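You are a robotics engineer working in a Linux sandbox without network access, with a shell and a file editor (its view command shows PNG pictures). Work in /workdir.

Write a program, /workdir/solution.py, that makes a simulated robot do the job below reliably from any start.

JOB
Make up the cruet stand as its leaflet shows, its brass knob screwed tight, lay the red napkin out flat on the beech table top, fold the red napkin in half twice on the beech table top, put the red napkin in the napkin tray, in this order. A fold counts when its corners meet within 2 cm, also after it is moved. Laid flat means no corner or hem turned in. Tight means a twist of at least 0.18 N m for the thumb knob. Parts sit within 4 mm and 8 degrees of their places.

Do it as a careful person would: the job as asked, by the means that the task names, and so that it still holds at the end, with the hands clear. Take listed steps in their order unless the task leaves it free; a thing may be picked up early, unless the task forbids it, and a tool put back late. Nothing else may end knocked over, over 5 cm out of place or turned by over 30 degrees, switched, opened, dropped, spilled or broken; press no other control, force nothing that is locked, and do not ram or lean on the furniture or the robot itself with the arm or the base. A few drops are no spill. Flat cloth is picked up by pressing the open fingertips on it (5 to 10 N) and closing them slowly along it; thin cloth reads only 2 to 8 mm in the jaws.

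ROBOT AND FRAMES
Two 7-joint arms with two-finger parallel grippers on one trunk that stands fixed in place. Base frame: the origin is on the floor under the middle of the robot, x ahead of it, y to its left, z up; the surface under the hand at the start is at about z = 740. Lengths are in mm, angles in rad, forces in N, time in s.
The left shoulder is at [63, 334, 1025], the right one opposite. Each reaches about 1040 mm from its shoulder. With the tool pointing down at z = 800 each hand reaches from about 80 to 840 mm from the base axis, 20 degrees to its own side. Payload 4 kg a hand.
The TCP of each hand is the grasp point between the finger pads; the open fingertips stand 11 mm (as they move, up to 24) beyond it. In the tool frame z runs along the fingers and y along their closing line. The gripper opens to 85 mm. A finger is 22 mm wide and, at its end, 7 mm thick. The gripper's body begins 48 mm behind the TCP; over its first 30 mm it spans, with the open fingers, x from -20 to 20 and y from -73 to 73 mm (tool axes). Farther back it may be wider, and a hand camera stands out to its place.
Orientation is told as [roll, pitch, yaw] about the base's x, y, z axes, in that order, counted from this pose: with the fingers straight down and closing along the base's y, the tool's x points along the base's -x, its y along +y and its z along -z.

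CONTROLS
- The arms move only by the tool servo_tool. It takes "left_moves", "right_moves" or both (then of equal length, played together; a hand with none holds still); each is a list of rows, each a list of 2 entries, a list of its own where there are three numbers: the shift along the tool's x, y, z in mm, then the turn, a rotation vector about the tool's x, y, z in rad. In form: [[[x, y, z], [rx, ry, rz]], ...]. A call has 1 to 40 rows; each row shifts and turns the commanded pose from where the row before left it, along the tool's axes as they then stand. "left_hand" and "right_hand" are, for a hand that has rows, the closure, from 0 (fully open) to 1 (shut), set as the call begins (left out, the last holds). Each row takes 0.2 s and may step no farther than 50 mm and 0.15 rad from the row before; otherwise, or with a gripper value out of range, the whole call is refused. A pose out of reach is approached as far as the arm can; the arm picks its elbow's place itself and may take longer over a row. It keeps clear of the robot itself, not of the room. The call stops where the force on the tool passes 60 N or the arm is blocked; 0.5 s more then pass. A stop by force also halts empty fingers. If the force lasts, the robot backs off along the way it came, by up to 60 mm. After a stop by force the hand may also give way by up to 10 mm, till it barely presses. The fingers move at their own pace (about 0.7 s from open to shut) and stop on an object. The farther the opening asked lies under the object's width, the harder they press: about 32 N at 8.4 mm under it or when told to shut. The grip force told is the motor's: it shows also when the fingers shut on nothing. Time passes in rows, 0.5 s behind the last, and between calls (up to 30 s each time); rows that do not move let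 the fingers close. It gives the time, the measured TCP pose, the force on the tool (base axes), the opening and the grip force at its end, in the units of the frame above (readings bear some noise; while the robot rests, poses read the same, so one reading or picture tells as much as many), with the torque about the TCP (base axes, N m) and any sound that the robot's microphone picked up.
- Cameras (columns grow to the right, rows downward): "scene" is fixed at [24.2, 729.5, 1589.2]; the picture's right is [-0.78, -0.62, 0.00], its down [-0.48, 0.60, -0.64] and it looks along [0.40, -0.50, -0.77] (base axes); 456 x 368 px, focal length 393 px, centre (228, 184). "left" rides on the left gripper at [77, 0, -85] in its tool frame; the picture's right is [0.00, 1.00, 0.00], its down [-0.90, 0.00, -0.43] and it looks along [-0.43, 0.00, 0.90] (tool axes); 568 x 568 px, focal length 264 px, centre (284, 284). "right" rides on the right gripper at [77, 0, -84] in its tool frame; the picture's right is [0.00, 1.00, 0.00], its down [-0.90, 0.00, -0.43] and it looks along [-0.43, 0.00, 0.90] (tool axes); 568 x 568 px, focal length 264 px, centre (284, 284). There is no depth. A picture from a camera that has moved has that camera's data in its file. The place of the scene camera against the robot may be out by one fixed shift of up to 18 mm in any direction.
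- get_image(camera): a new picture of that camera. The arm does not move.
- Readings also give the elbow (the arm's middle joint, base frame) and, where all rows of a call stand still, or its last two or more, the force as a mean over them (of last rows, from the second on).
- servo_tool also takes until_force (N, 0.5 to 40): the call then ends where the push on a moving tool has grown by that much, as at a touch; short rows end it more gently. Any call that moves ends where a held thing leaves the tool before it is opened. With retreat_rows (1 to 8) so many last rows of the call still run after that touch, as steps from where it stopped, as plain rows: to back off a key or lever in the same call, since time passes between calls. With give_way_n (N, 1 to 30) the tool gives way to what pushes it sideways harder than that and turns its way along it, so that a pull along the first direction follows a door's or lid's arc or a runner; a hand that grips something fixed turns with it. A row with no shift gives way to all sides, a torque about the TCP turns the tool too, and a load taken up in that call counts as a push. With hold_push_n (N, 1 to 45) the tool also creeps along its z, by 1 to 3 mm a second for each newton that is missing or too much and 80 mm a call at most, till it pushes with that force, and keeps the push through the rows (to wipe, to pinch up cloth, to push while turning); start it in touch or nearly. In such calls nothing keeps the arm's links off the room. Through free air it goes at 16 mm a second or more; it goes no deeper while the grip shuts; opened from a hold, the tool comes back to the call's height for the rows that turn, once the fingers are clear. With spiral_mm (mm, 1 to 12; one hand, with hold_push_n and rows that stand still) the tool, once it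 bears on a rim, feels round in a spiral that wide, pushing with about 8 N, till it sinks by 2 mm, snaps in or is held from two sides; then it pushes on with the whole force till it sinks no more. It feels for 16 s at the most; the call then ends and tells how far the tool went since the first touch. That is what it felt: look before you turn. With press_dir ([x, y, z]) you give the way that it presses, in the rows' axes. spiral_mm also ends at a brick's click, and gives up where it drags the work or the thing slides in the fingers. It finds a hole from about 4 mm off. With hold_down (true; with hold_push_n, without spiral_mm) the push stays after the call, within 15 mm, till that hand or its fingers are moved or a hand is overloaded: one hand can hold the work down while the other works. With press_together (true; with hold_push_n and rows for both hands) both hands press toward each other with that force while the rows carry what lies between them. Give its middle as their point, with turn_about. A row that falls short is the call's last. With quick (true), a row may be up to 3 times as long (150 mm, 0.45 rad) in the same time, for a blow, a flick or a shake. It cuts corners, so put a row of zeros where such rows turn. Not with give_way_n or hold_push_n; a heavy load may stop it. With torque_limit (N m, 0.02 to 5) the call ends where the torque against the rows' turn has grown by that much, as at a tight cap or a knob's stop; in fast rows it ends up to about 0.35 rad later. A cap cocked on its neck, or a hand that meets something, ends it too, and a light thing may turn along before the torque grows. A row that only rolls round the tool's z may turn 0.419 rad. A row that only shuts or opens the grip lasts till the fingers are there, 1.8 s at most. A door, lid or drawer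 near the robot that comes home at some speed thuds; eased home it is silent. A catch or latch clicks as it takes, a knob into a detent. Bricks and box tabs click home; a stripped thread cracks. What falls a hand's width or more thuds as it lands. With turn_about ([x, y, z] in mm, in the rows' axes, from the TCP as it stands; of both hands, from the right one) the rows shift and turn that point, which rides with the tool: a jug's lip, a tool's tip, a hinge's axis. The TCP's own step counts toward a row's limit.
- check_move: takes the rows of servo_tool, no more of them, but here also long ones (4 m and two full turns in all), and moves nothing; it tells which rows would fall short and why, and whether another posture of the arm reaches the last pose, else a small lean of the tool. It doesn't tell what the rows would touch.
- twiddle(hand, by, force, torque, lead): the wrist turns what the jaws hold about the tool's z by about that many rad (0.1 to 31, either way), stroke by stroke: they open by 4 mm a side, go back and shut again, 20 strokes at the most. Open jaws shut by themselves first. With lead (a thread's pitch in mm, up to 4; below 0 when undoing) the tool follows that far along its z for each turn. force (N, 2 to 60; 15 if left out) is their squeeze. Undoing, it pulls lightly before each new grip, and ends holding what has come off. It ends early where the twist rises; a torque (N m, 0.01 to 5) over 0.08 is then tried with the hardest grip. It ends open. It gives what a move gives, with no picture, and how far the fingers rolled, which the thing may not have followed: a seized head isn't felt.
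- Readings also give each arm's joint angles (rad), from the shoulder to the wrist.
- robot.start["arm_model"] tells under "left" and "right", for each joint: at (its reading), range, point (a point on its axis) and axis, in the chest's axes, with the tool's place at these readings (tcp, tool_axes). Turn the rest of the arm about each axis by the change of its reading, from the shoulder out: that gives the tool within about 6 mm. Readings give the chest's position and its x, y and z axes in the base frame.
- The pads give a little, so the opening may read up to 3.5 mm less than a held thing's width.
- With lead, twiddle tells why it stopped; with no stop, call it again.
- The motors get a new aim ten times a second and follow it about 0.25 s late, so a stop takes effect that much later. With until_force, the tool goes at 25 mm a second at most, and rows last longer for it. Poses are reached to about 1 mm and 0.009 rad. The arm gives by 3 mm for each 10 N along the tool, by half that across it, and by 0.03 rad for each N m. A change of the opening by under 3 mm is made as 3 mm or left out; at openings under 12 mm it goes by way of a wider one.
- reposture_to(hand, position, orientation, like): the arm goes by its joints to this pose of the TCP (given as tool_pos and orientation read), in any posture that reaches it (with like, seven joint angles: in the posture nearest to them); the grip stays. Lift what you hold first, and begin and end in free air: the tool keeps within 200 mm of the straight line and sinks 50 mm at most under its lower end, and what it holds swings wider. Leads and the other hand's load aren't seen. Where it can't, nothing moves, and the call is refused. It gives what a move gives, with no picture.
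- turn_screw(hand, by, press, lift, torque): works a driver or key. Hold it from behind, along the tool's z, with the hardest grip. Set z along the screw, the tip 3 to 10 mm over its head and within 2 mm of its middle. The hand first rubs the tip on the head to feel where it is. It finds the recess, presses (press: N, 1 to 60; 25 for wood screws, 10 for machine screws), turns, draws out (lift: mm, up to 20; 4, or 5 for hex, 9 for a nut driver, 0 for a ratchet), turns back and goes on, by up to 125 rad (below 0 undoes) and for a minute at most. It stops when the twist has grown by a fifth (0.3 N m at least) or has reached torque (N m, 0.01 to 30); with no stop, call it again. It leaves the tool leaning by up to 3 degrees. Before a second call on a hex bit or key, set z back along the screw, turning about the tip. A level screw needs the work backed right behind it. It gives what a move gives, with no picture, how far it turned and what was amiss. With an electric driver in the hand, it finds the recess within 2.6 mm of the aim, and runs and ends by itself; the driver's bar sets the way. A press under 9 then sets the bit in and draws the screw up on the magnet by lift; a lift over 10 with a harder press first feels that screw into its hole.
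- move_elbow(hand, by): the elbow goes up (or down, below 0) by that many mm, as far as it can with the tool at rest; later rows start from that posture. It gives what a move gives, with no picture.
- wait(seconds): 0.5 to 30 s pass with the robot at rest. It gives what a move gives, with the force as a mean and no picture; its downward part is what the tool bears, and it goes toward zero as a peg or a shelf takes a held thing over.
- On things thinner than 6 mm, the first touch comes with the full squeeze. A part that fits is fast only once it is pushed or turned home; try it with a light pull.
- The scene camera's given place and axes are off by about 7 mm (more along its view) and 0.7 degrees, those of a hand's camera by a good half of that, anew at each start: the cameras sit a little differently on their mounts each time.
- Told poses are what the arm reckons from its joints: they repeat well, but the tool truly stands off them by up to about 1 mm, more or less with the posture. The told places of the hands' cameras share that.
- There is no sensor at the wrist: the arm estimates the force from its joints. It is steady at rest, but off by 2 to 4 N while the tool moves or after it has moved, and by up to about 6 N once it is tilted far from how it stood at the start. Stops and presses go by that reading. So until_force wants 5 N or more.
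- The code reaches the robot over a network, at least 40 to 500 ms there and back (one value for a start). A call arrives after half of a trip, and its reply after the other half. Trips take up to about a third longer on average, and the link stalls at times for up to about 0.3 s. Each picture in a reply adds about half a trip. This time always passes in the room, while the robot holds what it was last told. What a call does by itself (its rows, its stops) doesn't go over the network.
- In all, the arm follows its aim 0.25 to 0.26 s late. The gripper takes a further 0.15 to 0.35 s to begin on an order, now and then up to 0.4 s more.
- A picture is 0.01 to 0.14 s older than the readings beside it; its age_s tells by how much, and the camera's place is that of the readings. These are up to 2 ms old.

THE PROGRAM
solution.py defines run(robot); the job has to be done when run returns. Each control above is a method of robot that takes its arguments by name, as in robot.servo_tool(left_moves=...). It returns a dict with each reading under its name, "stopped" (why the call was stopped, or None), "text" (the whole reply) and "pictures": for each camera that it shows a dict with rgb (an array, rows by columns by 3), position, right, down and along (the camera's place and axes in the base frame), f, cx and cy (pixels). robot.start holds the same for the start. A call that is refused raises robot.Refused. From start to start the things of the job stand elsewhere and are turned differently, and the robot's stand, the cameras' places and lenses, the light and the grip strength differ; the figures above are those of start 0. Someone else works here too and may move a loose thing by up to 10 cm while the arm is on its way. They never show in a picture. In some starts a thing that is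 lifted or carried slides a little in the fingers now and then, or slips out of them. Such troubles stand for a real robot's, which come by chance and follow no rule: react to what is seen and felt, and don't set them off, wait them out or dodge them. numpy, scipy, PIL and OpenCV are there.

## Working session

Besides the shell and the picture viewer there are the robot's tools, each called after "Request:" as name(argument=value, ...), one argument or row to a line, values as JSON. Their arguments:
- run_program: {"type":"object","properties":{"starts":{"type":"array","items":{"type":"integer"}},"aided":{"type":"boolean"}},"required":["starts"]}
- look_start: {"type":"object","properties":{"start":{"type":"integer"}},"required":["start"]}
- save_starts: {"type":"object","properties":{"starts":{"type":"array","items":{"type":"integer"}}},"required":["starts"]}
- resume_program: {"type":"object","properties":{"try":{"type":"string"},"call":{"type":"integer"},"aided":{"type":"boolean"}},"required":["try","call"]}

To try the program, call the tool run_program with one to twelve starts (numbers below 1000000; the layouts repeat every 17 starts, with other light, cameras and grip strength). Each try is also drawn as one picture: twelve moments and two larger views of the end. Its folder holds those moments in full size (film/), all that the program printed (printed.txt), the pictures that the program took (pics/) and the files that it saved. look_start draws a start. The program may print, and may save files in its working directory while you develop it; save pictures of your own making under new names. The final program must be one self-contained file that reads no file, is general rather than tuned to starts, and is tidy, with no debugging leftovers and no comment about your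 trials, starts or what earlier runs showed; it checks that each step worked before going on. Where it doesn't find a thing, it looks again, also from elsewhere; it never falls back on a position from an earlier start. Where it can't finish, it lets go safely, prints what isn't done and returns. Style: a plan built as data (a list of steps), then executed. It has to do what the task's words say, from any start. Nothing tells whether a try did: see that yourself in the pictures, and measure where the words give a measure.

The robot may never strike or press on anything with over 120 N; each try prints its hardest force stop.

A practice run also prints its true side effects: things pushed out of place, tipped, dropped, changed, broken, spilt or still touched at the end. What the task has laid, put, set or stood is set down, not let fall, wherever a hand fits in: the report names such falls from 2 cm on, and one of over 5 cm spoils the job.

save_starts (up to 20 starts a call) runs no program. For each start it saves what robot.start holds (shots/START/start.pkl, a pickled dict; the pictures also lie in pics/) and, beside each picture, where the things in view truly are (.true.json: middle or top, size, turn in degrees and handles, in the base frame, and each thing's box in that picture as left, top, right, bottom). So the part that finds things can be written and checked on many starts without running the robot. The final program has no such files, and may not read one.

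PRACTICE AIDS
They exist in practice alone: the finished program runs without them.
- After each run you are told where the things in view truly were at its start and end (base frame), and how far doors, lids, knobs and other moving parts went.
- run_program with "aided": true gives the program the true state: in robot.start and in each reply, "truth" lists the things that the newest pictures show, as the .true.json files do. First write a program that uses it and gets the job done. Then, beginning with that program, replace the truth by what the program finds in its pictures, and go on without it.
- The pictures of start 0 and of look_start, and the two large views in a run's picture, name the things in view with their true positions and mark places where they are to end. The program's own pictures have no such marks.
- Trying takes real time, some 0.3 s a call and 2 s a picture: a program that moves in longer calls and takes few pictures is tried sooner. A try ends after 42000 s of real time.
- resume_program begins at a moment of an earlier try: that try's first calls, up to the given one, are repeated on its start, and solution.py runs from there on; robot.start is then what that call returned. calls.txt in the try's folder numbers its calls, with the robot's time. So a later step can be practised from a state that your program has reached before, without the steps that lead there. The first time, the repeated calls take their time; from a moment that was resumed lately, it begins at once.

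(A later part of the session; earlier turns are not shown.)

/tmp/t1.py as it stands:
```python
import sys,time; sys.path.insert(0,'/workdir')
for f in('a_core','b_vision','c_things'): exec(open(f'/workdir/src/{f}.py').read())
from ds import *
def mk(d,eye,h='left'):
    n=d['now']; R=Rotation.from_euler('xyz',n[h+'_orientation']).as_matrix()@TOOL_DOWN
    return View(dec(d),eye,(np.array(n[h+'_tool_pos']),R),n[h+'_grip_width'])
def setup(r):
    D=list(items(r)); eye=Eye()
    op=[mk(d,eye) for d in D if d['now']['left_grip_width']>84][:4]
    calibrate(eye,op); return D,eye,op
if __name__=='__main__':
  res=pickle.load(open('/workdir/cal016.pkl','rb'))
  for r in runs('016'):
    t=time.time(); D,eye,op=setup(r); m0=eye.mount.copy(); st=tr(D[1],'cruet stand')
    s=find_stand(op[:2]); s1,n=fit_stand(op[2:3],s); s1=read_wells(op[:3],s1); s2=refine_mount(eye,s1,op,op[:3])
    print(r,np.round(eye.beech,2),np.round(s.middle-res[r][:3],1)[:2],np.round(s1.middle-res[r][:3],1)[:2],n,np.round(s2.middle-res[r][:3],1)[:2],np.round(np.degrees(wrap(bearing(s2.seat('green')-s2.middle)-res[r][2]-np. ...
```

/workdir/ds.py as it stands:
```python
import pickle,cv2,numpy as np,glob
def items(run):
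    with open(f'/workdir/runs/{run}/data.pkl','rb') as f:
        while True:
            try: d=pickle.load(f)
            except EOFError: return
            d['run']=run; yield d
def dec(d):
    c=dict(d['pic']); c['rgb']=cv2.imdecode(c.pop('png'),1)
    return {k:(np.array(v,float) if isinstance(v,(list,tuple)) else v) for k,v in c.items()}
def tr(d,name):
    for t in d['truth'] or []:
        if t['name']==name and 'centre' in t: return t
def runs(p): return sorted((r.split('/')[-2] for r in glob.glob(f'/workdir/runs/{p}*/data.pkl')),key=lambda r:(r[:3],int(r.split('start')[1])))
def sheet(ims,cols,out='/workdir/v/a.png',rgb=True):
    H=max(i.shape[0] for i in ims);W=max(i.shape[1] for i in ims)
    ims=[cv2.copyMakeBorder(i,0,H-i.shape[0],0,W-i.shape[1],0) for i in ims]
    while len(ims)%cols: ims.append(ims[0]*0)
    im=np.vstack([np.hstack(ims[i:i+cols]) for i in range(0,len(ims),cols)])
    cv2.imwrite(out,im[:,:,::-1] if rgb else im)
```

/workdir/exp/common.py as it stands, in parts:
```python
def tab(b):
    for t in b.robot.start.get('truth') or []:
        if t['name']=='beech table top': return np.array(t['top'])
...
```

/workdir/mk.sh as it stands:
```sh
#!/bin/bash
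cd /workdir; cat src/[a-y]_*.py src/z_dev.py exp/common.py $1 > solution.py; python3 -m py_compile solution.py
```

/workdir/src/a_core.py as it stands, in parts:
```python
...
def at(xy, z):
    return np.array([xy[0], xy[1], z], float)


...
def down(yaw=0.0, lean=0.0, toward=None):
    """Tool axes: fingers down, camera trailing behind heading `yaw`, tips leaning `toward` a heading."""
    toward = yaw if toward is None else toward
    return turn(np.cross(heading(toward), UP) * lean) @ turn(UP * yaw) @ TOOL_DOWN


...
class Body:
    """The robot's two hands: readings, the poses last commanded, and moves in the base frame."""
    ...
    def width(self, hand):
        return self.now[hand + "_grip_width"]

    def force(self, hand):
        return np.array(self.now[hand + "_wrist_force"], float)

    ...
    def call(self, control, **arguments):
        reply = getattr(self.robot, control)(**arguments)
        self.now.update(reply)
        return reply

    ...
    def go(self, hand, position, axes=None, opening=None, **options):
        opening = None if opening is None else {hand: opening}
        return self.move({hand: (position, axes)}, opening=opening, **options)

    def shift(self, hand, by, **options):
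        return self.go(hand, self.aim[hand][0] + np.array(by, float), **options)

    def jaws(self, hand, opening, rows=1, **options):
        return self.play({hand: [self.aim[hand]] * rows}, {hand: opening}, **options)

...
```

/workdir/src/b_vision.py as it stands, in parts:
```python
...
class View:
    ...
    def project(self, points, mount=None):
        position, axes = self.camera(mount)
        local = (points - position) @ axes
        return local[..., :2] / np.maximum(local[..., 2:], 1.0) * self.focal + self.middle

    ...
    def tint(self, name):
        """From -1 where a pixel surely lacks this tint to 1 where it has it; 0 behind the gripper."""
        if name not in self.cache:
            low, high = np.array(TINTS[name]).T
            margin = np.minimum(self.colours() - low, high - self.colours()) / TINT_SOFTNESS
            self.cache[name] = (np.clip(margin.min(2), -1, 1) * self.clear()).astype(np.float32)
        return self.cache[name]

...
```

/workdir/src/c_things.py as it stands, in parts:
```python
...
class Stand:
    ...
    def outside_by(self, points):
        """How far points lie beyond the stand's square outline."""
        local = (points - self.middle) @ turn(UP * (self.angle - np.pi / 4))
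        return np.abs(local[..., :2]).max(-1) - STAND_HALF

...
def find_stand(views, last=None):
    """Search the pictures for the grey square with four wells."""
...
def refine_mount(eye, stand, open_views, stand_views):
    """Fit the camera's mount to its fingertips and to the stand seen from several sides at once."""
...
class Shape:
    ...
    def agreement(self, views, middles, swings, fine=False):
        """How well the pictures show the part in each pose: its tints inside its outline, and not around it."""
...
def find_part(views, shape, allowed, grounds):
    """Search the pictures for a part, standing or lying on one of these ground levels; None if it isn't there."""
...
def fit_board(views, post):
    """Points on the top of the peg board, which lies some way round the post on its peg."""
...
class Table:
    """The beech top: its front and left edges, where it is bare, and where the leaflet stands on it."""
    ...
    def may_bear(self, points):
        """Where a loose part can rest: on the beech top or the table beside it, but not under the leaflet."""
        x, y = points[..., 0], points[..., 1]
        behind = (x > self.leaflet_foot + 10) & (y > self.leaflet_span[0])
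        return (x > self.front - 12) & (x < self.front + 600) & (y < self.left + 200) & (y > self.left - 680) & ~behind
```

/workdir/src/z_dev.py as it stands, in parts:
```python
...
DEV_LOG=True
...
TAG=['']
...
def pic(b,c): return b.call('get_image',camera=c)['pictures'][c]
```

```bash
cd /workdir && cat > exp/c3.py <<'E'
KN={}
def T(b,name):
    for t in b.now.get('truth') or []:
        if 'centre' in t: KN[t['name']]=t
    return KN.get(name)
def snap(b,tag): TAG[0]=tag; pic(b,'left'); T(b,'')
def run(robot):
    global DEV_LOG; DEV_LOG=False
    b=Body(robot); h='left'; T(b,'x'); tb=tab(b)
    b.go('right',[400,-400,1080],down(0))
    for x,y,l in ((420,470,0),(420,110,0),(610,110,0.2),(610,470,0.2)):
        b.go(h,[x,y,1090],down(0,l),unwind=True); snap(b,'survey:x')
    S=np.array(T(b,'cruet stand')['centre'])
    b.go(h,at(S-[30,0,0],930),down(0)); snap(b,'over:cruet stand')
    for sh in SHAPES:
        p=np.array(T(b,sh.name)['centre'])
        for dx,dy in ((10,-70),(10,70),(0,0)):
            b.go(h,at(p+[dx,dy,0],910 if dy else 900),down(0)); snap(b,'near:'+sh.name)
    if abs(tb[0]-648)<1 and abs(tb[1]-100)<1 and abs(S[0]-625)<2:
        b.go(h,at(S,900),down(0),opening=40); b.go(h,at(S,835)); b.jaws(h,0); b.shift(h,[0,0,8],step=8); b.call('wait',seconds=1); print(b.force(h),b.width(h))
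        b.shift(h,[20,130,0],step=15); b.shift(h,[0,0,-12],until_force=5); b.jaws(h,40); b.shift(h,[0,0,100])
E
./mk.sh exp/c3.py
```

```text
(no output)
```

Request:
run_program(
  starts=[17],
  aided=true,
)

```text
start 17: the program ran to its end; ended at 89 s after 58 calls; force stops 0; side effects: none; picture: runs/017_start17/film.png
truly, at the start (base frame, mm): cruet stand middle [625.0, 358.0, 803.0], turned -108.0 degrees; handle post middle [487.0, 543.0, 796.0], turned -90.0 degrees; salt shaker middle [344.0, 370.0, 778.0], turned -42.0 degrees; pepper shaker middle [376.0, 288.0, 778.0], turned 62.0 degrees; sesame oil cruet middle [481.0, 378.0, 784.0], turned -110.0 degrees; rice vinegar cruet middle [376.0, 443.0, 784.0], turned -11.0 degrees; thumb knob middle [441.0, 585.0, 751.0], turned -153.0 degrees; red napkin middle [765.0, -213.0, 770.0], its own corners [[749.0, -84.0, 759.0], [663.0, -251.0, 756.0], [801.0, -341.0, 757.0], [862.0, -172.0, 757.0]], 32% lying open; beech table top top [648.0, 100.0, 740.0], turned -90.0 degrees; napkin tray top [458.0, -220.0, 745.0], turned -90.0 degrees; napkin tray middle [458.0, -220.0, 754.0], turned -90.0 degrees; peg board middle [457.0, 543.0, 755.0], turned -90.0 degrees; leaflet middle [848.0, 332.0, 873.0], turned -89.0 degrees
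truly, at the end (base frame, mm): cruet stand middle [645.0, 488.0, 803.0], turned -105.0 degrees; handle post middle [487.0, 543.0, 796.0], turned -90.0 degrees; salt shaker middle [344.0, 370.0, 778.0], turned -42.0 degrees; pepper shaker middle [376.0, 288.0, 778.0], turned 62.0 degrees; sesame oil cruet middle [481.0, 378.0, 784.0], turned -110.0 degrees; rice vinegar cruet middle [376.0, 443.0, 784.0], turned -11.0 degrees; thumb knob middle [441.0, 585.0, 751.0], turned -153.0 degrees; red napkin middle [765.0, -213.0, 770.0], its own corners [[749.0, -84.0, 759.0], [663.0, -251.0, 756.0], [801.0, -341.0, 757.0], [862.0, -172.0, 757.0]], 32% lying open; beech table top top [648.0, 100.0, 740.0], turned -90.0 degrees; napkin tray top [458.0, -220.0, 745.0], turned -90.0 degrees; peg board middle [457.0, 543.0, 755.0], turned -90.0 degrees; leaflet middle [848.0, 332.0, 873.0], turned -89.0 degrees; splash collar middle [423.0, -515.0, 753.0], turned -90.0 degrees; napkin tray middle [458.0, -220.0, 754.0], turned -90.0 degrees; enamel pot middle [598.0, -635.0, 781.0], turned -90.0 degrees; pot ring middle [413.0, -680.0, 747.0], turned -90.0 degrees
[ -0.6   0.3 -11.1] 7.6
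```

Request:
run_program(
  starts=[18,19,21,22,23,25,26,27,28,30,31,33],
  aided=true,
)

```text
start 18: the program ran to its end; ended at 70 s after 50 calls; force stops 0; side effects: none; picture: runs/018_start18/film.png
truly, at the start (base frame, mm): cruet stand middle [659.0, 187.0, 803.0], turned -142.0 degrees; handle post middle [492.0, 449.0, 796.0], turned -94.0 degrees; salt shaker middle [414.0, 209.0, 778.0], turned 176.0 degrees; pepper shaker middle [530.0, 344.0, 778.0], turned -1.0 degrees; sesame oil cruet middle [402.0, 363.0, 784.0], turned -102.0 degrees; rice vinegar cruet middle [408.0, 119.0, 784.0], turned 19.0 degrees; thumb knob middle [589.0, 456.0, 751.0], turned 152.0 degrees; red napkin middle [741.0, -240.0, 770.0], its own corners [[677.0, -126.0, 759.0], [661.0, -313.0, 756.0], [822.0, -345.0, 757.0], [815.0, -165.0, 757.0]], 33% lying open; beech table top top [698.0, 50.0, 740.0], turned -90.0 degrees; napkin tray top [508.0, -270.0, 745.0], turned -90.0 degrees; napkin tray middle [508.0, -270.0, 754.0], turned -90.0 degrees; peg board middle [462.0, 451.0, 755.0], turned -94.0 degrees; leaflet middle [898.0, 199.0, 873.0], turned -91.0 degrees; linen basket middle [740.0, -241.0, 758.0], turned -89.0 degrees
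truly, at the end (base frame, mm): cruet stand middle [659.0, 187.0, 803.0], turned -142.0 degrees; handle post middle [492.0, 449.0, 796.0], turned -94.0 degrees; salt shaker middle [414.0, 209.0, 778.0], turned 176.0 degrees; pepper shaker middle [530.0, 344.0, 778.0], turned -1.0 degrees; sesame oil cruet middle [402.0, 363.0, 784.0], turned -102.0 degrees; rice vinegar cruet middle [408.0, 119.0, 784.0], turned 19.0 degrees; thumb knob middle [589.0, 456.0, 751.0], turned 152.0 degrees; red napkin middle [741.0, -240.0, 770.0], its own corners [[677.0, -126.0, 759.0], [661.0, -313.0, 756.0], [822.0, -345.0, 757.0], [815.0, -165.0, 757.0]], 33% lying open; beech table top top [698.0, 50.0, 740.0], turned -90.0 degrees; napkin tray top [508.0, -270.0, 745.0], turned -90.0 degrees; peg board middle [462.0, 451.0, 755.0], turned -94.0 degrees; napkin tray middle [508.0, -270.0, 754.0], turned -90.0 degrees; splash collar middle [473.0, -565.0, 753.0], turned -90.0 degrees; leaflet middle [898.0, 199.0, 873.0], turned -91.0 degrees; brass thumb nut middle [533.0, 831.0, 748.0], turned -90.0 degrees

start 19: the program ran to its end; ended at 59 s after 47 calls; force stops 0; side effects: none; picture: runs/018_start19/film.png
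truly, at the start (base frame, mm): cruet stand middle [568.0, 281.0, 803.0], turned -31.0 degrees; handle post middle [463.0, 506.0, 796.0], turned -82.0 degrees; salt shaker middle [351.0, 174.0, 778.0], turned -4.0 degrees; pepper shaker middle [368.0, 572.0, 778.0], turned -167.0 degrees; sesame oil cruet middle [409.0, 251.0, 784.0], turned 179.0 degrees; rice vinegar cruet middle [576.0, 489.0, 784.0], turned 133.0 degrees; thumb knob middle [425.0, 579.0, 751.0], turned -160.0 degrees; red napkin middle [774.0, -151.0, 770.0], its own corners [[703.0, -42.0, 759.0], [700.0, -229.0, 756.0], [863.0, -250.0, 757.0], [843.0, -71.0, 757.0]], 32% lying open; beech table top top [648.0, 100.0, 740.0], turned -90.0 degrees; napkin tray top [458.0, -220.0, 745.0], turned -90.0 degrees; napkin tray middle [458.0, -220.0, 754.0], turned -90.0 degrees; peg board middle [434.0, 502.0, 755.0], turned -82.0 degrees; linen basket middle [773.0, -152.0, 758.0], turned -85.0 degrees; leaflet middle [861.0, 324.0, 873.0], turned -87.0 degrees; splash collar middle [423.0, -515.0, 753.0], turned -90.0 degrees
truly, at the end (base frame, mm): cruet stand middle [568.0, 281.0, 803.0], turned -31.0 degrees; handle post middle [463.0, 506.0, 796.0], turned -82.0 degrees; salt shaker middle [351.0, 174.0, 778.0], turned -4.0 degrees; pepper shaker middle [368.0, 572.0, 778.0], turned -167.0 degrees; sesame oil cruet middle [409.0, 251.0, 784.0], turned 179.0 degrees; rice vinegar cruet middle [576.0, 489.0, 784.0], turned 133.0 degrees; thumb knob middle [425.0, 579.0, 751.0], turned -160.0 degrees; red napkin middle [774.0, -151.0, 770.0], its own corners [[703.0, -42.0, 759.0], [700.0, -229.0, 756.0], [863.0, -250.0, 757.0], [843.0, -71.0, 757.0]], 32% lying open; beech table top top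 [648.0, 100.0, 740.0], turned -90.0 degrees; napkin tray top [458.0, -220.0, 745.0], turned -90.0 degrees; peg board middle [434.0, 502.0, 755.0], turned -82.0 degrees; brass thumb nut middle [483.0, 881.0, 748.0], turned -90.0 degrees; splash collar middle [423.0, -515.0, 753.0], turned -90.0 degrees; napkin tray middle [458.0, -220.0, 754.0], turned -90.0 degrees; clamp bar middle [542.0, 965.0, 746.0], turned -90.0 degrees; enamel pot middle [598.0, -635.0, 781.0], turned -90.0 degrees

start 21: the program ran to its end; ended at 66 s after 50 calls; force stops 0; side effects: none; picture: runs/018_start21/film.png
truly, at the start (base frame, mm): cruet stand middle [565.0, 253.0, 803.0], turned -69.0 degrees; handle post middle [418.0, 491.0, 796.0], turned -93.0 degrees; salt shaker middle [400.0, 207.0, 778.0], turned 45.0 degrees; pepper shaker middle [279.0, 488.0, 778.0], turned 118.0 degrees; sesame oil cruet middle [468.0, 397.0, 784.0], turned -160.0 degrees; rice vinegar cruet middle [373.0, 306.0, 784.0], turned 91.0 degrees; thumb knob middle [345.0, 537.0, 756.0], turned 165.0 degrees; red napkin middle [661.0, -243.0, 770.0], its own corners [[610.0, -124.0, 759.0], [573.0, -307.0, 756.0], [730.0, -357.0, 757.0], [742.0, -178.0, 757.0]], 32% lying open; beech table top top [598.0, 50.0, 740.0], turned -90.0 degrees; napkin tray top [408.0, -270.0, 745.0], turned -90.0 degrees; napkin tray middle [408.0, -270.0, 754.0], turned -90.0 degrees; leaflet middle [800.0, 292.0, 873.0], turned -86.0 degrees; peg board middle [389.0, 492.0, 755.0], turned -93.0 degrees; linen basket middle [659.0, -244.0, 758.0], turned -95.0 degrees
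truly, at the end (base frame, mm): cruet stand middle [565.0, 253.0, 803.0], turned -69.0 degrees; handle post middle [418.0, 491.0, 796.0], turned -93.0 degrees; salt shaker middle [400.0, 207.0, 778.0], turned 45.0 degrees; pepper shaker middle [279.0, 488.0, 778.0], turned 118.0 degrees; sesame oil cruet middle [468.0, 397.0, 784.0], turned -160.0 degrees; rice vinegar cruet middle [373.0, 306.0, 784.0], turned 91.0 degrees; thumb knob middle [345.0, 537.0, 756.0], turned 165.0 degrees; red napkin middle [661.0, -243.0, 770.0], its own corners [[610.0, -124.0, 759.0], [573.0, -307.0, 756.0], [730.0, -357.0, 757.0], [742.0, -178.0, 757.0]], 32% lying open; beech table top top [598.0, 50.0, 740.0], turned -90.0 degrees; napkin tray top [408.0, -270.0, 745.0], turned -90.0 degrees; peg board middle [389.0, 492.0, 755.0], turned -93.0 degrees; brass thumb nut middle [433.0, 831.0, 748.0], turned -90.0 degrees; napkin tray middle [408.0, -270.0, 754.0], turned -90.0 degrees; splash collar middle [373.0, -565.0, 753.0], turned -90.0 degrees; clamp bar middle [492.0, 915.0, 746.0], turned -90.0 degrees; enamel pot middle [548.0, -685.0, 781.0], turned -90.0 degrees

start 22: the program ran to its end; ended at 62 s after 47 calls; force stops 0; side effects: none; picture: runs/018_start22/film.png
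truly, at the start (base frame, mm): cruet stand middle [660.0, 368.0, 803.0], turned 120.0 degrees; handle post middle [409.0, 408.0, 796.0], turned -94.0 degrees; salt shaker middle [703.0, 171.0, 778.0], turned -126.0 degrees; pepper shaker middle [574.0, 91.0, 778.0], turned 171.0 degrees; sesame oil cruet middle [377.0, 173.0, 784.0], turned -54.0 degrees; rice vinegar cruet middle [369.0, 282.0, 784.0], turned -117.0 degrees; thumb knob middle [306.0, 410.0, 751.0], turned -31.0 degrees; red napkin middle [753.0, -267.0, 770.0], its own corners [[737.0, -138.0, 759.0], [651.0, -304.0, 756.0], [788.0, -395.0, 757.0], [850.0, -227.0, 757.0]], 32% lying open; beech table top top [648.0, 0.0, 740.0], turned -90.0 degrees; napkin tray top [458.0, -320.0, 745.0], turned -90.0 degrees; napkin tray middle [458.0, -320.0, 754.0], turned -90.0 degrees; peg board middle [379.0, 410.0, 755.0], turned -94.0 degrees
truly, at the end (base frame, mm): cruet stand middle [660.0, 368.0, 803.0], turned 120.0 degrees; handle post middle [409.0, 408.0, 796.0], turned -94.0 degrees; salt shaker middle [703.0, 171.0, 778.0], turned -126.0 degrees; pepper shaker middle [574.0, 91.0, 778.0], turned 171.0 degrees; sesame oil cruet middle [377.0, 173.0, 784.0], turned -54.0 degrees; rice vinegar cruet middle [369.0, 282.0, 784.0], turned -117.0 degrees; thumb knob middle [306.0, 410.0, 751.0], turned -31.0 degrees; red napkin middle [753.0, -267.0, 770.0], its own corners [[737.0, -138.0, 759.0], [651.0, -304.0, 756.0], [788.0, -395.0, 757.0], [850.0, -227.0, 757.0]], 32% lying open; beech table top top [648.0, 0.0, 740.0], turned -90.0 degrees; napkin tray top [458.0, -320.0, 745.0], turned -90.0 degrees; peg board middle [379.0, 410.0, 755.0], turned -94.0 degrees; napkin tray middle [458.0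, -320.0, 754.0], turned -90.0 degrees; splash collar middle [423.0, -615.0, 753.0], turned -90.0 degrees; brass thumb nut middle [483.0, 781.0, 748.0], turned -90.0 degrees

start 23: the program ran to its end; ended at 66 s after 50 calls; force stops 0; side effects: none; picture: runs/018_start23/film.png
truly, at the start (base frame, mm): cruet stand middle [614.0, 238.0, 803.0], turned -89.0 degrees; handle post middle [415.0, 352.0, 796.0], turned -95.0 degrees; salt shaker middle [335.0, 126.0, 778.0], turned -148.0 degrees; pepper shaker middle [453.0, 258.0, 778.0], turned 80.0 degrees; sesame oil cruet middle [471.0, 168.0, 784.0], turned 32.0 degrees; rice vinegar cruet middle [530.0, 38.0, 784.0], turned -152.0 degrees; thumb knob middle [401.0, 398.0, 751.0], turned -5.0 degrees; red napkin middle [812.0, -315.0, 770.0], its own corners [[823.0, -186.0, 759.0], [705.0, -331.0, 756.0], [821.0, -448.0, 757.0], [915.0, -295.0, 757.0]], 32% lying open; beech table top top [648.0, -50.0, 740.0], turned -90.0 degrees; napkin tray top [458.0, -370.0, 745.0], turned -90.0 degrees; peg board middle [385.0, 355.0, 755.0], turned -95.0 degrees; napkin tray middle [458.0, -370.0, 754.0], turned -90.0 degrees; leaflet middle [868.0, 214.0, 873.0], turned -89.0 degrees
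truly, at the end (base frame, mm): cruet stand middle [614.0, 238.0, 803.0], turned -89.0 degrees; handle post middle [415.0, 352.0, 796.0], turned -95.0 degrees; salt shaker middle [335.0, 126.0, 778.0], turned -148.0 degrees; pepper shaker middle [453.0, 258.0, 778.0], turned 80.0 degrees; sesame oil cruet middle [471.0, 168.0, 784.0], turned 32.0 degrees; rice vinegar cruet middle [530.0, 38.0, 784.0], turned -152.0 degrees; thumb knob middle [401.0, 398.0, 751.0], turned -5.0 degrees; red napkin middle [812.0, -315.0, 770.0], its own corners [[823.0, -186.0, 759.0], [705.0, -331.0, 756.0], [821.0, -448.0, 757.0], [915.0, -295.0, 757.0]], 32% lying open; beech table top top [648.0, -50.0, 740.0], turned -90.0 degrees; napkin tray top [458.0, -370.0, 745.0], turned -90.0 degrees; peg board middle [385.0, 355.0, 755.0], turned -95.0 degrees; napkin tray middle [458.0, -370.0, 754.0], turned -90.0 degrees; splash collar middle [423.0, -665.0, 753.0], turned -90.0 degrees

start 25: the program ran to its end; ended at 50 s after 47 calls; force stops 0; side effects: none; picture: runs/018_start25/film.png
truly, at the start (base frame, mm): cruet stand middle [722.0, 333.0, 803.0], turned 86.0 degrees; handle post middle [576.0, 414.0, 796.0], turned -94.0 degrees; salt shaker middle [560.0, 324.0, 778.0], turned 139.0 degrees; pepper shaker middle [465.0, 137.0, 778.0], turned -166.0 degrees; sesame oil cruet middle [462.0, 338.0, 784.0], turned 166.0 degrees; rice vinegar cruet middle [605.0, 94.0, 784.0], turned 30.0 degrees; thumb knob middle [544.0, 172.0, 751.0], turned 118.0 degrees; red napkin middle [842.0, -280.0, 770.0], its own corners [[729.0, -217.0, 759.0], [812.0, -384.0, 756.0], [966.0, -328.0, 757.0], [867.0, -178.0, 757.0]], 32% lying open; beech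 table top top [748.0, 0.0, 740.0], turned -90.0 degrees; napkin tray top [558.0, -320.0, 745.0], turned -90.0 degrees; peg board middle [546.0, 416.0, 755.0], turned -94.0 degrees; napkin tray middle [558.0, -320.0, 754.0], turned -90.0 degrees
truly, at the end (base frame, mm): cruet stand middle [722.0, 333.0, 803.0], turned 86.0 degrees; handle post middle [576.0, 414.0, 796.0], turned -94.0 degrees; salt shaker middle [560.0, 324.0, 778.0], turned 139.0 degrees; pepper shaker middle [465.0, 137.0, 778.0], turned -166.0 degrees; sesame oil cruet middle [462.0, 338.0, 784.0], turned 166.0 degrees; rice vinegar cruet middle [605.0, 94.0, 784.0], turned 30.0 degrees; thumb knob middle [544.0, 172.0, 751.0], turned 118.0 degrees; red napkin middle [842.0, -280.0, 770.0], its own corners [[729.0, -217.0, 759.0], [812.0, -384.0, 756.0], [966.0, -328.0, 757.0], [867.0, -178.0, 757.0]], 32% lying open; beech table top top [748.0, 0.0, 740.0], turned -90.0 degrees; napkin tray top [558.0, -320.0, 745.0], turned -90.0 degrees; peg board middle [546.0, 416.0, 755.0], turned -94.0 degrees; napkin tray middle [558.0, -320.0, 754.0], turned -90.0 degrees; splash collar middle [523.0, -615.0, 753.0], turned -90.0 degrees; leaflet middle [972.0, 216.0, 873.0], turned -92.0 degrees

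start 26: the program ran to its end; ended at 83 s after 50 calls; force stops 0; side effects: none; picture: runs/018_start26/film.png
truly, at the start (base frame, mm): cruet stand middle [713.0, 286.0, 803.0], turned -107.0 degrees; handle post middle [474.0, 369.0, 796.0], turned -90.0 degrees; salt shaker middle [661.0, 56.0, 778.0], turned -145.0 degrees; pepper shaker middle [393.0, 155.0, 778.0], turned 102.0 degrees; sesame oil cruet middle [511.0, 15.0, 784.0], turned -92.0 degrees; rice vinegar cruet middle [544.0, 281.0, 784.0], turned -110.0 degrees; thumb knob middle [389.0, 411.0, 756.0], turned -48.0 degrees; red napkin middle [860.0, -357.0, 770.0], its own corners [[746.0, -296.0, 759.0], [832.0, -462.0, 756.0], [985.0, -403.0, 757.0], [883.0, -255.0, 757.0]], 32% lying open; beech table top top [698.0, -50.0, 740.0], turned -90.0 degrees; napkin tray top [508.0, -370.0, 745.0], turned -90.0 degrees; napkin tray middle [508.0, -370.0, 754.0], turned -90.0 degrees; peg board middle [444.0, 369.0, 755.0], turned -90.0 degrees
truly, at the end (base frame, mm): cruet stand middle [713.0, 286.0, 803.0], turned -107.0 degrees; handle post middle [474.0, 369.0, 796.0], turned -90.0 degrees; salt shaker middle [661.0, 56.0, 778.0], turned -145.0 degrees; pepper shaker middle [393.0, 155.0, 778.0], turned 102.0 degrees; sesame oil cruet middle [511.0, 15.0, 784.0], turned -92.0 degrees; thumb knob middle [389.0, 411.0, 756.0], turned -48.0 degrees; red napkin middle [860.0, -357.0, 770.0], its own corners [[746.0, -296.0, 759.0], [832.0, -462.0, 756.0], [985.0, -403.0, 757.0], [883.0, -255.0, 757.0]], 32% lying open; beech table top top [698.0, -50.0, 740.0], turned -90.0 degrees; napkin tray top [508.0, -370.0, 745.0], turned -90.0 degrees; peg board middle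 [444.0, 369.0, 755.0], turned -90.0 degrees; napkin tray middle [508.0, -370.0, 754.0], turned -90.0 degrees; brass thumb nut middle [533.0, 731.0, 748.0], turned -90.0 degrees; splash collar middle [473.0, -665.0, 753.0], turned -90.0 degrees

start 27: the program ran to its end; ended at 76 s after 50 calls; force stops 0; side effects: none; picture: runs/018_start27/film.png
truly, at the start (base frame, mm): cruet stand middle [633.0, 317.0, 803.0], turned -4.0 degrees; handle post middle [464.0, 329.0, 796.0], turned -92.0 degrees; salt shaker middle [339.0, 191.0, 778.0], turned -53.0 degrees; pepper shaker middle [556.0, 151.0, 778.0], turned -170.0 degrees; sesame oil cruet middle [529.0, 69.0, 784.0], turned -12.0 degrees; rice vinegar cruet middle [448.0, 1.0, 784.0], turned 9.0 degrees; thumb knob middle [353.0, 390.0, 751.0], turned -68.0 degrees; red napkin middle [722.0, -320.0, 770.0], its own corners [[682.0, -197.0, 759.0], [629.0, -377.0, 756.0], [782.0, -439.0, 757.0], [809.0, -262.0, 757.0]], 32% lying open; beech table top top [648.0, -50.0, 740.0], turned -90.0 degrees; napkin tray top [458.0, -370.0, 745.0], turned -90.0 degrees; napkin tray middle [458.0, -370.0, 754.0], turned -90.0 degrees; peg board middle [434.0, 330.0, 755.0], turned -92.0 degrees; linen basket middle [721.0, -321.0, 758.0], turned -100.0 degrees
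truly, at the end (base frame, mm): cruet stand middle [633.0, 317.0, 803.0], turned -4.0 degrees; handle post middle [464.0, 329.0, 796.0], turned -92.0 degrees; salt shaker middle [339.0, 191.0, 778.0], turned -53.0 degrees; pepper shaker middle [556.0, 151.0, 778.0], turned -170.0 degrees; sesame oil cruet middle [529.0, 69.0, 784.0], turned -12.0 degrees; rice vinegar cruet middle [448.0, 1.0, 784.0], turned 9.0 degrees; thumb knob middle [353.0, 390.0, 751.0], turned -68.0 degrees; red napkin middle [722.0, -320.0, 770.0], its own corners [[682.0, -197.0, 759.0], [629.0, -377.0, 756.0], [782.0, -439.0, 757.0], [809.0, -262.0, 757.0]], 32% lying open; beech table top top [648.0, -50.0, 740.0], turned -90.0 degrees; napkin tray top [458.0, -370.0, 745.0], turned -90.0 degrees; peg board middle [434.0, 330.0, 755.0], turned -92.0 degrees; napkin tray middle [458.0, -370.0, 754.0], turned -90.0 degrees; brass thumb nut middle [483.0, 731.0, 748.0], turned -90.0 degrees; splash collar middle [423.0, -665.0, 753.0], turned -90.0 degrees

start 28: the program ran to its end; ended at 82 s after 50 calls; force stops 0; side effects: none; picture: runs/018_start28/film.png
truly, at the start (base frame, mm): cruet stand middle [611.0, 259.0, 803.0], turned -75.0 degrees; handle post middle [358.0, 446.0, 796.0], turned -90.0 degrees; salt shaker middle [397.0, 312.0, 778.0], turned -30.0 degrees; pepper shaker middle [563.0, 85.0, 778.0], turned 154.0 degrees; sesame oil cruet middle [321.0, 279.0, 784.0], turned -99.0 degrees; rice vinegar cruet middle [333.0, 134.0, 784.0], turned 38.0 degrees; thumb knob middle [450.0, 394.0, 751.0], turned -83.0 degrees; red napkin middle [721.0, -228.0, 770.0], its own corners [[686.0, -103.0, 759.0], [625.0, -281.0, 756.0], [775.0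, -350.0, 757.0], [810.0, -174.0, 757.0]], 32% lying open; beech table top top [598.0, 0.0, 740.0], turned -90.0 degrees; napkin tray top [408.0, -320.0, 745.0], turned -90.0 degrees; peg board middle [328.0, 446.0, 755.0], turned -90.0 degrees; napkin tray middle [408.0, -320.0, 754.0], turned -90.0 degrees; leaflet middle [827.0, 230.0, 873.0], turned -90.0 degrees; linen basket middle [719.0, -229.0, 758.0], turned -102.0 degrees
truly, at the end (base frame, mm): cruet stand middle [611.0, 259.0, 803.0], turned -75.0 degrees; handle post middle [358.0, 446.0, 796.0], turned -90.0 degrees; salt shaker middle [397.0, 312.0, 778.0], turned -30.0 degrees; pepper shaker middle [563.0, 85.0, 778.0], turned 154.0 degrees; sesame oil cruet middle [321.0, 279.0, 784.0], turned -99.0 degrees; rice vinegar cruet middle [333.0, 134.0, 784.0], turned 38.0 degrees; thumb knob middle [450.0, 394.0, 751.0], turned -83.0 degrees; red napkin middle [721.0, -228.0, 770.0], its own corners [[686.0, -103.0, 759.0], [625.0, -281.0, 756.0], [775.0, -350.0, 757.0], [810.0, -174.0, 757.0]], 32% lying open; beech table top top [598.0, 0.0, 740.0], turned -90.0 degrees; napkin tray top [408.0, -320.0, 745.0], turned -90.0 degrees; peg board middle [328.0, 446.0, 755.0], turned -90.0 degrees; napkin tray middle [408.0, -320.0, 754.0], turned -90.0 degrees; splash collar middle [373.0, -615.0, 753.0], turned -90.0 degrees; leaflet middle [827.0, 230.0, 873.0], turned -90.0 degrees

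start 30: the program ran to its end; ended at 48 s after 47 calls; force stops 0; side effects: none; picture: runs/018_start30/film.png
truly, at the start (base frame, mm): cruet stand middle [671.0, 417.0, 803.0], turned 101.0 degrees; handle post middle [466.0, 494.0, 796.0], turned -102.0 degrees; salt shaker middle [585.0, 541.0, 778.0], turned -48.0 degrees; pepper shaker middle [565.0, 174.0, 778.0], turned 53.0 degrees; sesame oil cruet middle [415.0, 179.0, 784.0], turned 151.0 degrees; rice vinegar cruet middle [404.0, 423.0, 784.0], turned 0.0 degrees; thumb knob middle [404.0, 589.0, 751.0], turned 107.0 degrees; red napkin middle [766.0, -114.0, 770.0], its own corners [[735.0, 12.0, 759.0], [669.0, -163.0, 756.0], [816.0, -238.0, 757.0], [857.0, -63.0, 757.0]], 32% lying open; beech table top top [698.0, 100.0, 740.0], turned -90.0 degrees; napkin tray top [508.0, -220.0, 745.0], turned -90.0 degrees; napkin tray middle [508.0, -220.0, 754.0], turned -90.0 degrees; linen basket middle [764.0, -115.0, 758.0], turned -104.0 degrees; peg board middle [436.0, 500.0, 755.0], turned -102.0 degrees
truly, at the end (base frame, mm): cruet stand middle [671.0, 417.0, 803.0], turned 101.0 degrees; handle post middle [466.0, 494.0, 796.0], turned -102.0 degrees; salt shaker middle [585.0, 541.0, 778.0], turned -48.0 degrees; pepper shaker middle [565.0, 174.0, 778.0], turned 53.0 degrees; sesame oil cruet middle [415.0, 179.0, 784.0], turned 151.0 degrees; rice vinegar cruet middle [404.0, 423.0, 784.0], turned 0.0 degrees; thumb knob middle [404.0, 589.0, 751.0], turned 107.0 degrees; red napkin middle [766.0, -114.0, 770.0], its own corners [[735.0, 12.0, 759.0], [669.0, -163.0, 756.0], [816.0, -238.0, 757.0], [857.0, -63.0, 757.0]], 32% lying open; beech table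 top top [698.0, 100.0, 740.0], turned -90.0 degrees; napkin tray top [508.0, -220.0, 745.0], turned -90.0 degrees; peg board middle [436.0, 500.0, 755.0], turned -102.0 degrees; brass thumb nut middle [533.0, 881.0, 748.0], turned -90.0 degrees; splash collar middle [473.0, -515.0, 753.0], turned -90.0 degrees; napkin tray middle [508.0, -220.0, 754.0], turned -90.0 degrees; pot ring middle [463.0, -680.0, 747.0], turned -90.0 degrees; clamp bar middle [592.0, 965.0, 746.0], turned -90.0 degrees

start 31: the program ran to its end; ended at 78 s after 50 calls; force stops 0; side effects: none; picture: runs/018_start31/film.png
truly, at the start (base frame, mm): cruet stand middle [667.0, 110.0, 803.0], turned -113.0 degrees; handle post middle [538.0, 392.0, 796.0], turned -74.0 degrees; salt shaker middle [517.0, 266.0, 778.0], turned 53.0 degrees; pepper shaker middle [479.0, 37.0, 778.0], turned 44.0 degrees; sesame oil cruet middle [444.0, 277.0, 784.0], turned -143.0 degrees; rice vinegar cruet middle [600.0, 284.0, 784.0], turned 17.0 degrees; thumb knob middle [612.0, 341.0, 751.0], turned -60.0 degrees; red napkin middle [798.0, -372.0, 770.0], its own corners [[808.0, -242.0, 759.0], [691.0, -388.0, 756.0], [808.0, -504.0, 757.0], [901.0, -351.0, 757.0]], 32% lying open; beech table top top [698.0, -50.0, 740.0], turned -90.0 degrees; napkin tray top [508.0, -370.0, 745.0], turned -90.0 degrees; peg board middle [509.0, 383.0, 755.0], turned -74.0 degrees; napkin tray middle [508.0, -370.0, 754.0], turned -90.0 degrees; linen basket middle [797.0, -372.0, 758.0], turned -122.0 degrees
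truly, at the end (base frame, mm): cruet stand middle [571.0, 122.0, 803.0], turned -108.0 degrees; handle post middle [538.0, 392.0, 796.0], turned -74.0 degrees; salt shaker middle [517.0, 266.0, 778.0], turned 53.0 degrees; pepper shaker middle [479.0, 37.0, 778.0], turned 44.0 degrees; sesame oil cruet middle [444.0, 277.0, 784.0], turned -143.0 degrees; rice vinegar cruet middle [600.0, 284.0, 784.0], turned 17.0 degrees; thumb knob middle [612.0, 341.0, 751.0], turned -60.0 degrees; red napkin middle [798.0, -372.0, 770.0], its own corners [[808.0, -242.0, 759.0], [691.0, -388.0, 756.0], [808.0, -504.0, 757.0], [901.0, -351.0, 757.0]], 32% lying open; beech table top top [698.0, -50.0, 740.0], turned -90.0 degrees; napkin tray top [508.0, -370.0, 745.0], turned -90.0 degrees; peg board middle [509.0, 383.0, 755.0], turned -74.0 degrees; napkin tray middle [508.0, -370.0, 754.0], turned -90.0 degrees; leaflet middle [922.0, 174.0, 873.0], turned -92.0 degrees; splash collar middle [473.0, -665.0, 753.0], turned -90.0 degrees

start 33: the program ran to its end; ended at 82 s after 50 calls; force stops 0; side effects: none; picture: runs/018_start33/film.png
truly, at the start (base frame, mm): cruet stand middle [702.0, 248.0, 803.0], turned -81.0 degrees; handle post middle [561.0, 331.0, 796.0], turned -88.0 degrees; salt shaker middle [431.0, 136.0, 778.0], turned -94.0 degrees; pepper shaker middle [549.0, 237.0, 778.0], turned -71.0 degrees; sesame oil cruet middle [449.0, 38.0, 784.0], turned 39.0 degrees; rice vinegar cruet middle [577.0, 98.0, 784.0], turned 77.0 degrees; thumb knob middle [634.0, 85.0, 751.0], turned -90.0 degrees; red napkin middle [793.0, -384.0, 770.0], its own corners [[738.0, -266.0, 759.0], [707.0, -451.0, 756.0], [866.0, -495.0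, 757.0], [872.0, -316.0, 757.0]], 31% lying open; beech table top top [748.0, -100.0, 740.0], turned -90.0 degrees; napkin tray top [558.0, -420.0, 745.0], turned -90.0 degrees; peg board middle [531.0, 330.0, 755.0], turned -88.0 degrees; napkin tray middle [558.0, -420.0, 754.0], turned -90.0 degrees
truly, at the end (base frame, mm): cruet stand middle [702.0, 248.0, 803.0], turned -81.0 degrees; salt shaker middle [431.0, 136.0, 778.0], turned -94.0 degrees; pepper shaker middle [549.0, 237.0, 778.0], turned -71.0 degrees; sesame oil cruet middle [449.0, 38.0, 784.0], turned 39.0 degrees; rice vinegar cruet middle [577.0, 98.0, 784.0], turned 77.0 degrees; thumb knob middle [634.0, 85.0, 751.0], turned -90.0 degrees; red napkin middle [793.0, -384.0, 770.0], its own corners [[738.0, -266.0, 759.0], [707.0, -451.0, 756.0], [866.0, -495.0, 757.0], [872.0, -316.0, 757.0]], 31% lying open; beech table top top [748.0, -100.0, 740.0], turned -90.0 degrees; napkin tray top [558.0, -420.0, 745.0], turned -90.0 degrees; peg board middle [531.0, 330.0, 755.0], turned -88.0 degrees; leaflet middle [945.0, 17.0, 873.0], turned -82.0 degrees; napkin tray middle [558.0, -420.0, 754.0], turned -90.0 degrees
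```

```bash
cd /workdir
cat > /tmp/t2.py <<'E'
import sys; sys.path.insert(0,'/tmp')
from t1 import *
def locate_all(views,table,stand):
    parts={}
    for sh in SHAPES:
        def allowed(P,g):
            ok=table.may_bear(P)&(stand.outside_by(P)>0)
            for o in parts.values():
                if o is not None:
                    for t in np.linspace(-.3,.3,3): ok=ok&(np.linalg.norm((P-o.middle-o.axis*t*o.shape.height)[...,:2],axis=-1)>o.shape.radius+6)
            return ok
        parts[sh]=find_part(views,sh,allowed,[TABLE,BOARD_TOP] if sh is POST else [TABLE])
    return parts
if __name__=='__main__':
  for r in runs('017')+runs('018'):
    t=time.time(); D,eye,op=setup(r); s=find_stand(op); s=refine_mount(eye,s,op,op); tb=Table(op,s)
    K={t['name']:t for d in D[:4] for t in d['truth'] if 'centre' in t or 'beech' in t['name']}
    parts=locate_all(op,tb,s); T=K['beech table top']['top']; Lf=K.get('leaflet',{'centre':[0,0]})['centre']
    bd=fit_board(op,parts[POST]) if parts[POST] else np.zeros((9,3))
    print(r[9:],np.round(s.middle-K['cruet stand']['centre'])[:2],tb.front-T[0]+340,tb.left-T[1]-485,'leaf',tb.leaflet_foot-Lf[0]+96,np.array(tb.leaflet_span)-Lf[1],'board',np.round(bd[:-3].mean(0)-K['peg board']['centre'])[:2],*[f"{sh.name[:4]} {np.linalg.norm(p.middle-K[sh.name]['centre']):.0f} t{p.tilt:.0f} {p.score:.2f}" if p else sh.name+' NONE' for sh,p in parts.items()],round(time.time()-t,1))
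E
python3 /tmp/t2.py
```

```text
17 [0. 1.] -8.0 10.0 leaf 3.0 [-207.  218.] board [-1.  0.] rice 1 t0 0.63 sesa 0 t0 0.61 pepp 1 t0 0.74 salt 1 t0 0.82 hand 1 t0 0.55 thum 3 t2 0.84 5.0
18 [-2.  0.] -8.0 10.0 leaf 3.0 [-209.  206.] board [-1.  0.] rice 2 t0 0.68 sesa 1 t0 0.59 pepp 1 t0 0.63 salt 2 t0 0.80 hand 1 t0 0.54 thum 1 t0 0.89 4.8
19 [0. 0.] -8.0 10.0 leaf -5.0 [-214.  211.] board [-2.  0.] rice 1 t0 0.81 sesa 0 t0 0.63 pepp 1 t0 0.56 salt 1 t0 0.80 hand 1 t0 0.60 thum 2 t2 0.83 5.0
21 [-1. -0.] -8.0 10.0 leaf -4.0 [-217.  203.] board [-2. -1.] rice 1 t0 0.70 sesa 1 t0 0.62 pepp 1 t0 0.56 salt 2 t0 0.79 hand 2 t0 0.59 thum 3 t2 0.76 4.6
22 [-1.  0.] -8.0 10.0 leaf 6.0 [-216.  219.] board [ 0. -0.] rice 1 t0 0.78 sesa 0 t0 0.60 pepp 1 t0 0.60 salt 0 t0 0.86 hand 0 t0 0.67 thum 1 t0 0.92 5.1
23 [-0.  1.] -8.0 10.0 leaf 3.0 [-219.  206.] board [0. 1.] rice 1 t0 0.55 sesa 0 t0 0.66 pepp 0 t0 0.68 salt 1 t0 0.86 hand 1 t0 0.76 thum 3 t2 0.75 4.8
25 [-3. -1.] -13.0 5.0 leaf 971.0 [  0. 425.] board [-2. -1.] rice 1 t0 0.79 sesa 2 t0 0.67 pepper shaker NONE salt 1 t0 0.82 hand 2 t0 0.72 thum 1 t0 0.86 5.0
26 [-0.  1.] -8.0 10.0 leaf -2.0 [-222.  208.] board [0. 0.] rice 0 t0 0.70 sesa 0 t0 0.54 pepper shaker NONE salt 0 t0 0.85 hand 0 t0 0.72 thum 3 t2 0.87 4.9
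27 [-0.  1.] -8.0 10.0 leaf -3.0 [-223.  207.] board [0. 1.] rice 0 t0 0.65 sesa 0 t0 0.60 pepp 372 t2 0.41 salt 1 t0 0.84 hand 1 t0 0.56 thum 2 t2 0.88 4.8
28 [ 1. -2.] -8.0 5.0 leaf 4.0 [-220.  205.] board [-328. -446.] rice 1 t0 0.70 sesa 1 t0 0.68 pepp 2 t0 0.57 salt 1 t0 0.79 handle post NONE thum 2 t0 0.78 4.8
30 [ 1. -1.] -8.0 5.0 leaf -5.0 [-217.  203.] board [ 1. -1.] rice 1 t0 0.64 sesa 2 t0 0.62 pepp 1 t0 0.72 salt 1 t0 0.86 hand 1 t0 0.55 thum 4 t2 0.83 4.8
31 [ 1. -1.] -8.0 10.0 leaf 4.0 [-224.  211.] board [ 1. -1.] rice 1 t0 0.74 sesa 1 t0 0.59 pepp 1 t0 0.65 salt 1 t0 0.82 hand 1 t0 0.56 thum 1 t0 0.71 5.1
33 [-2.  1.] -13.0 10.0 leaf -14.0 [-177.  203.] board [-1.  0.] rice 1 t0 0.81 sesa 2 t0 0.69 pepp 1 t0 0.62 salt 1 t0 0.78 hand 1 t0 0.75 thum 1 t0 0.72 5.3
```

```bash
cd /workdir && cat > /tmp/t7.py <<'E'
import sys; sys.path.insert(0,'/tmp')
from t1 import *
ims=[]
for r,name in (('018_start25','pepper shaker'),('018_start26','pepper shaker'),('018_start27','pepper shaker'),('018_start28','handle post')):
    D,eye,op=setup(r); sh=next(s for s in SHAPES if s.name==name); c=np.array(next(tr(d,name) for d in D if tr(d,name))['centre'])
    print(r,[sh.agreement([v],c[None],np.zeros((1,3))).round(2) for v in op],eye.beech)
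    for v,d in zip(op,D):
        u=v.project(c).astype(int); u=np.clip(u,40,528); sl=np.s_[u[1]-40:u[1]+40,u[0]-40:u[0]+40]
        ims+= [cv2.resize(dec(d)['rgb'][sl],None,fx=2,fy=2),cv2.resize(np.repeat((v.tint(sh.tint)[sl][...,None]*127+128).astype(np.uint8),3,2),None,fx=2,fy=2)]
sheet(ims,8)
E
python3 /tmp/t7.py
```

```text
018_start25 [array([0.47]), array([0.5]), array([0.66]), array([0.07])] [4.7759037  0.09698057 0.21803904]
018_start26 [array([0.72]), array([0.39]), array([0.]), array([0.])] [4.931718   0.10053301 0.24489641]
018_start27 [array([0.56]), array([0.72]), array([0.43]), array([0.52])] [5.0013256  0.15522814 0.27147865]
018_start28 [array([0.25]), array([0.78]), array([0.]), array([0.])] [5.0160084  0.13244677 0.21208048]
```

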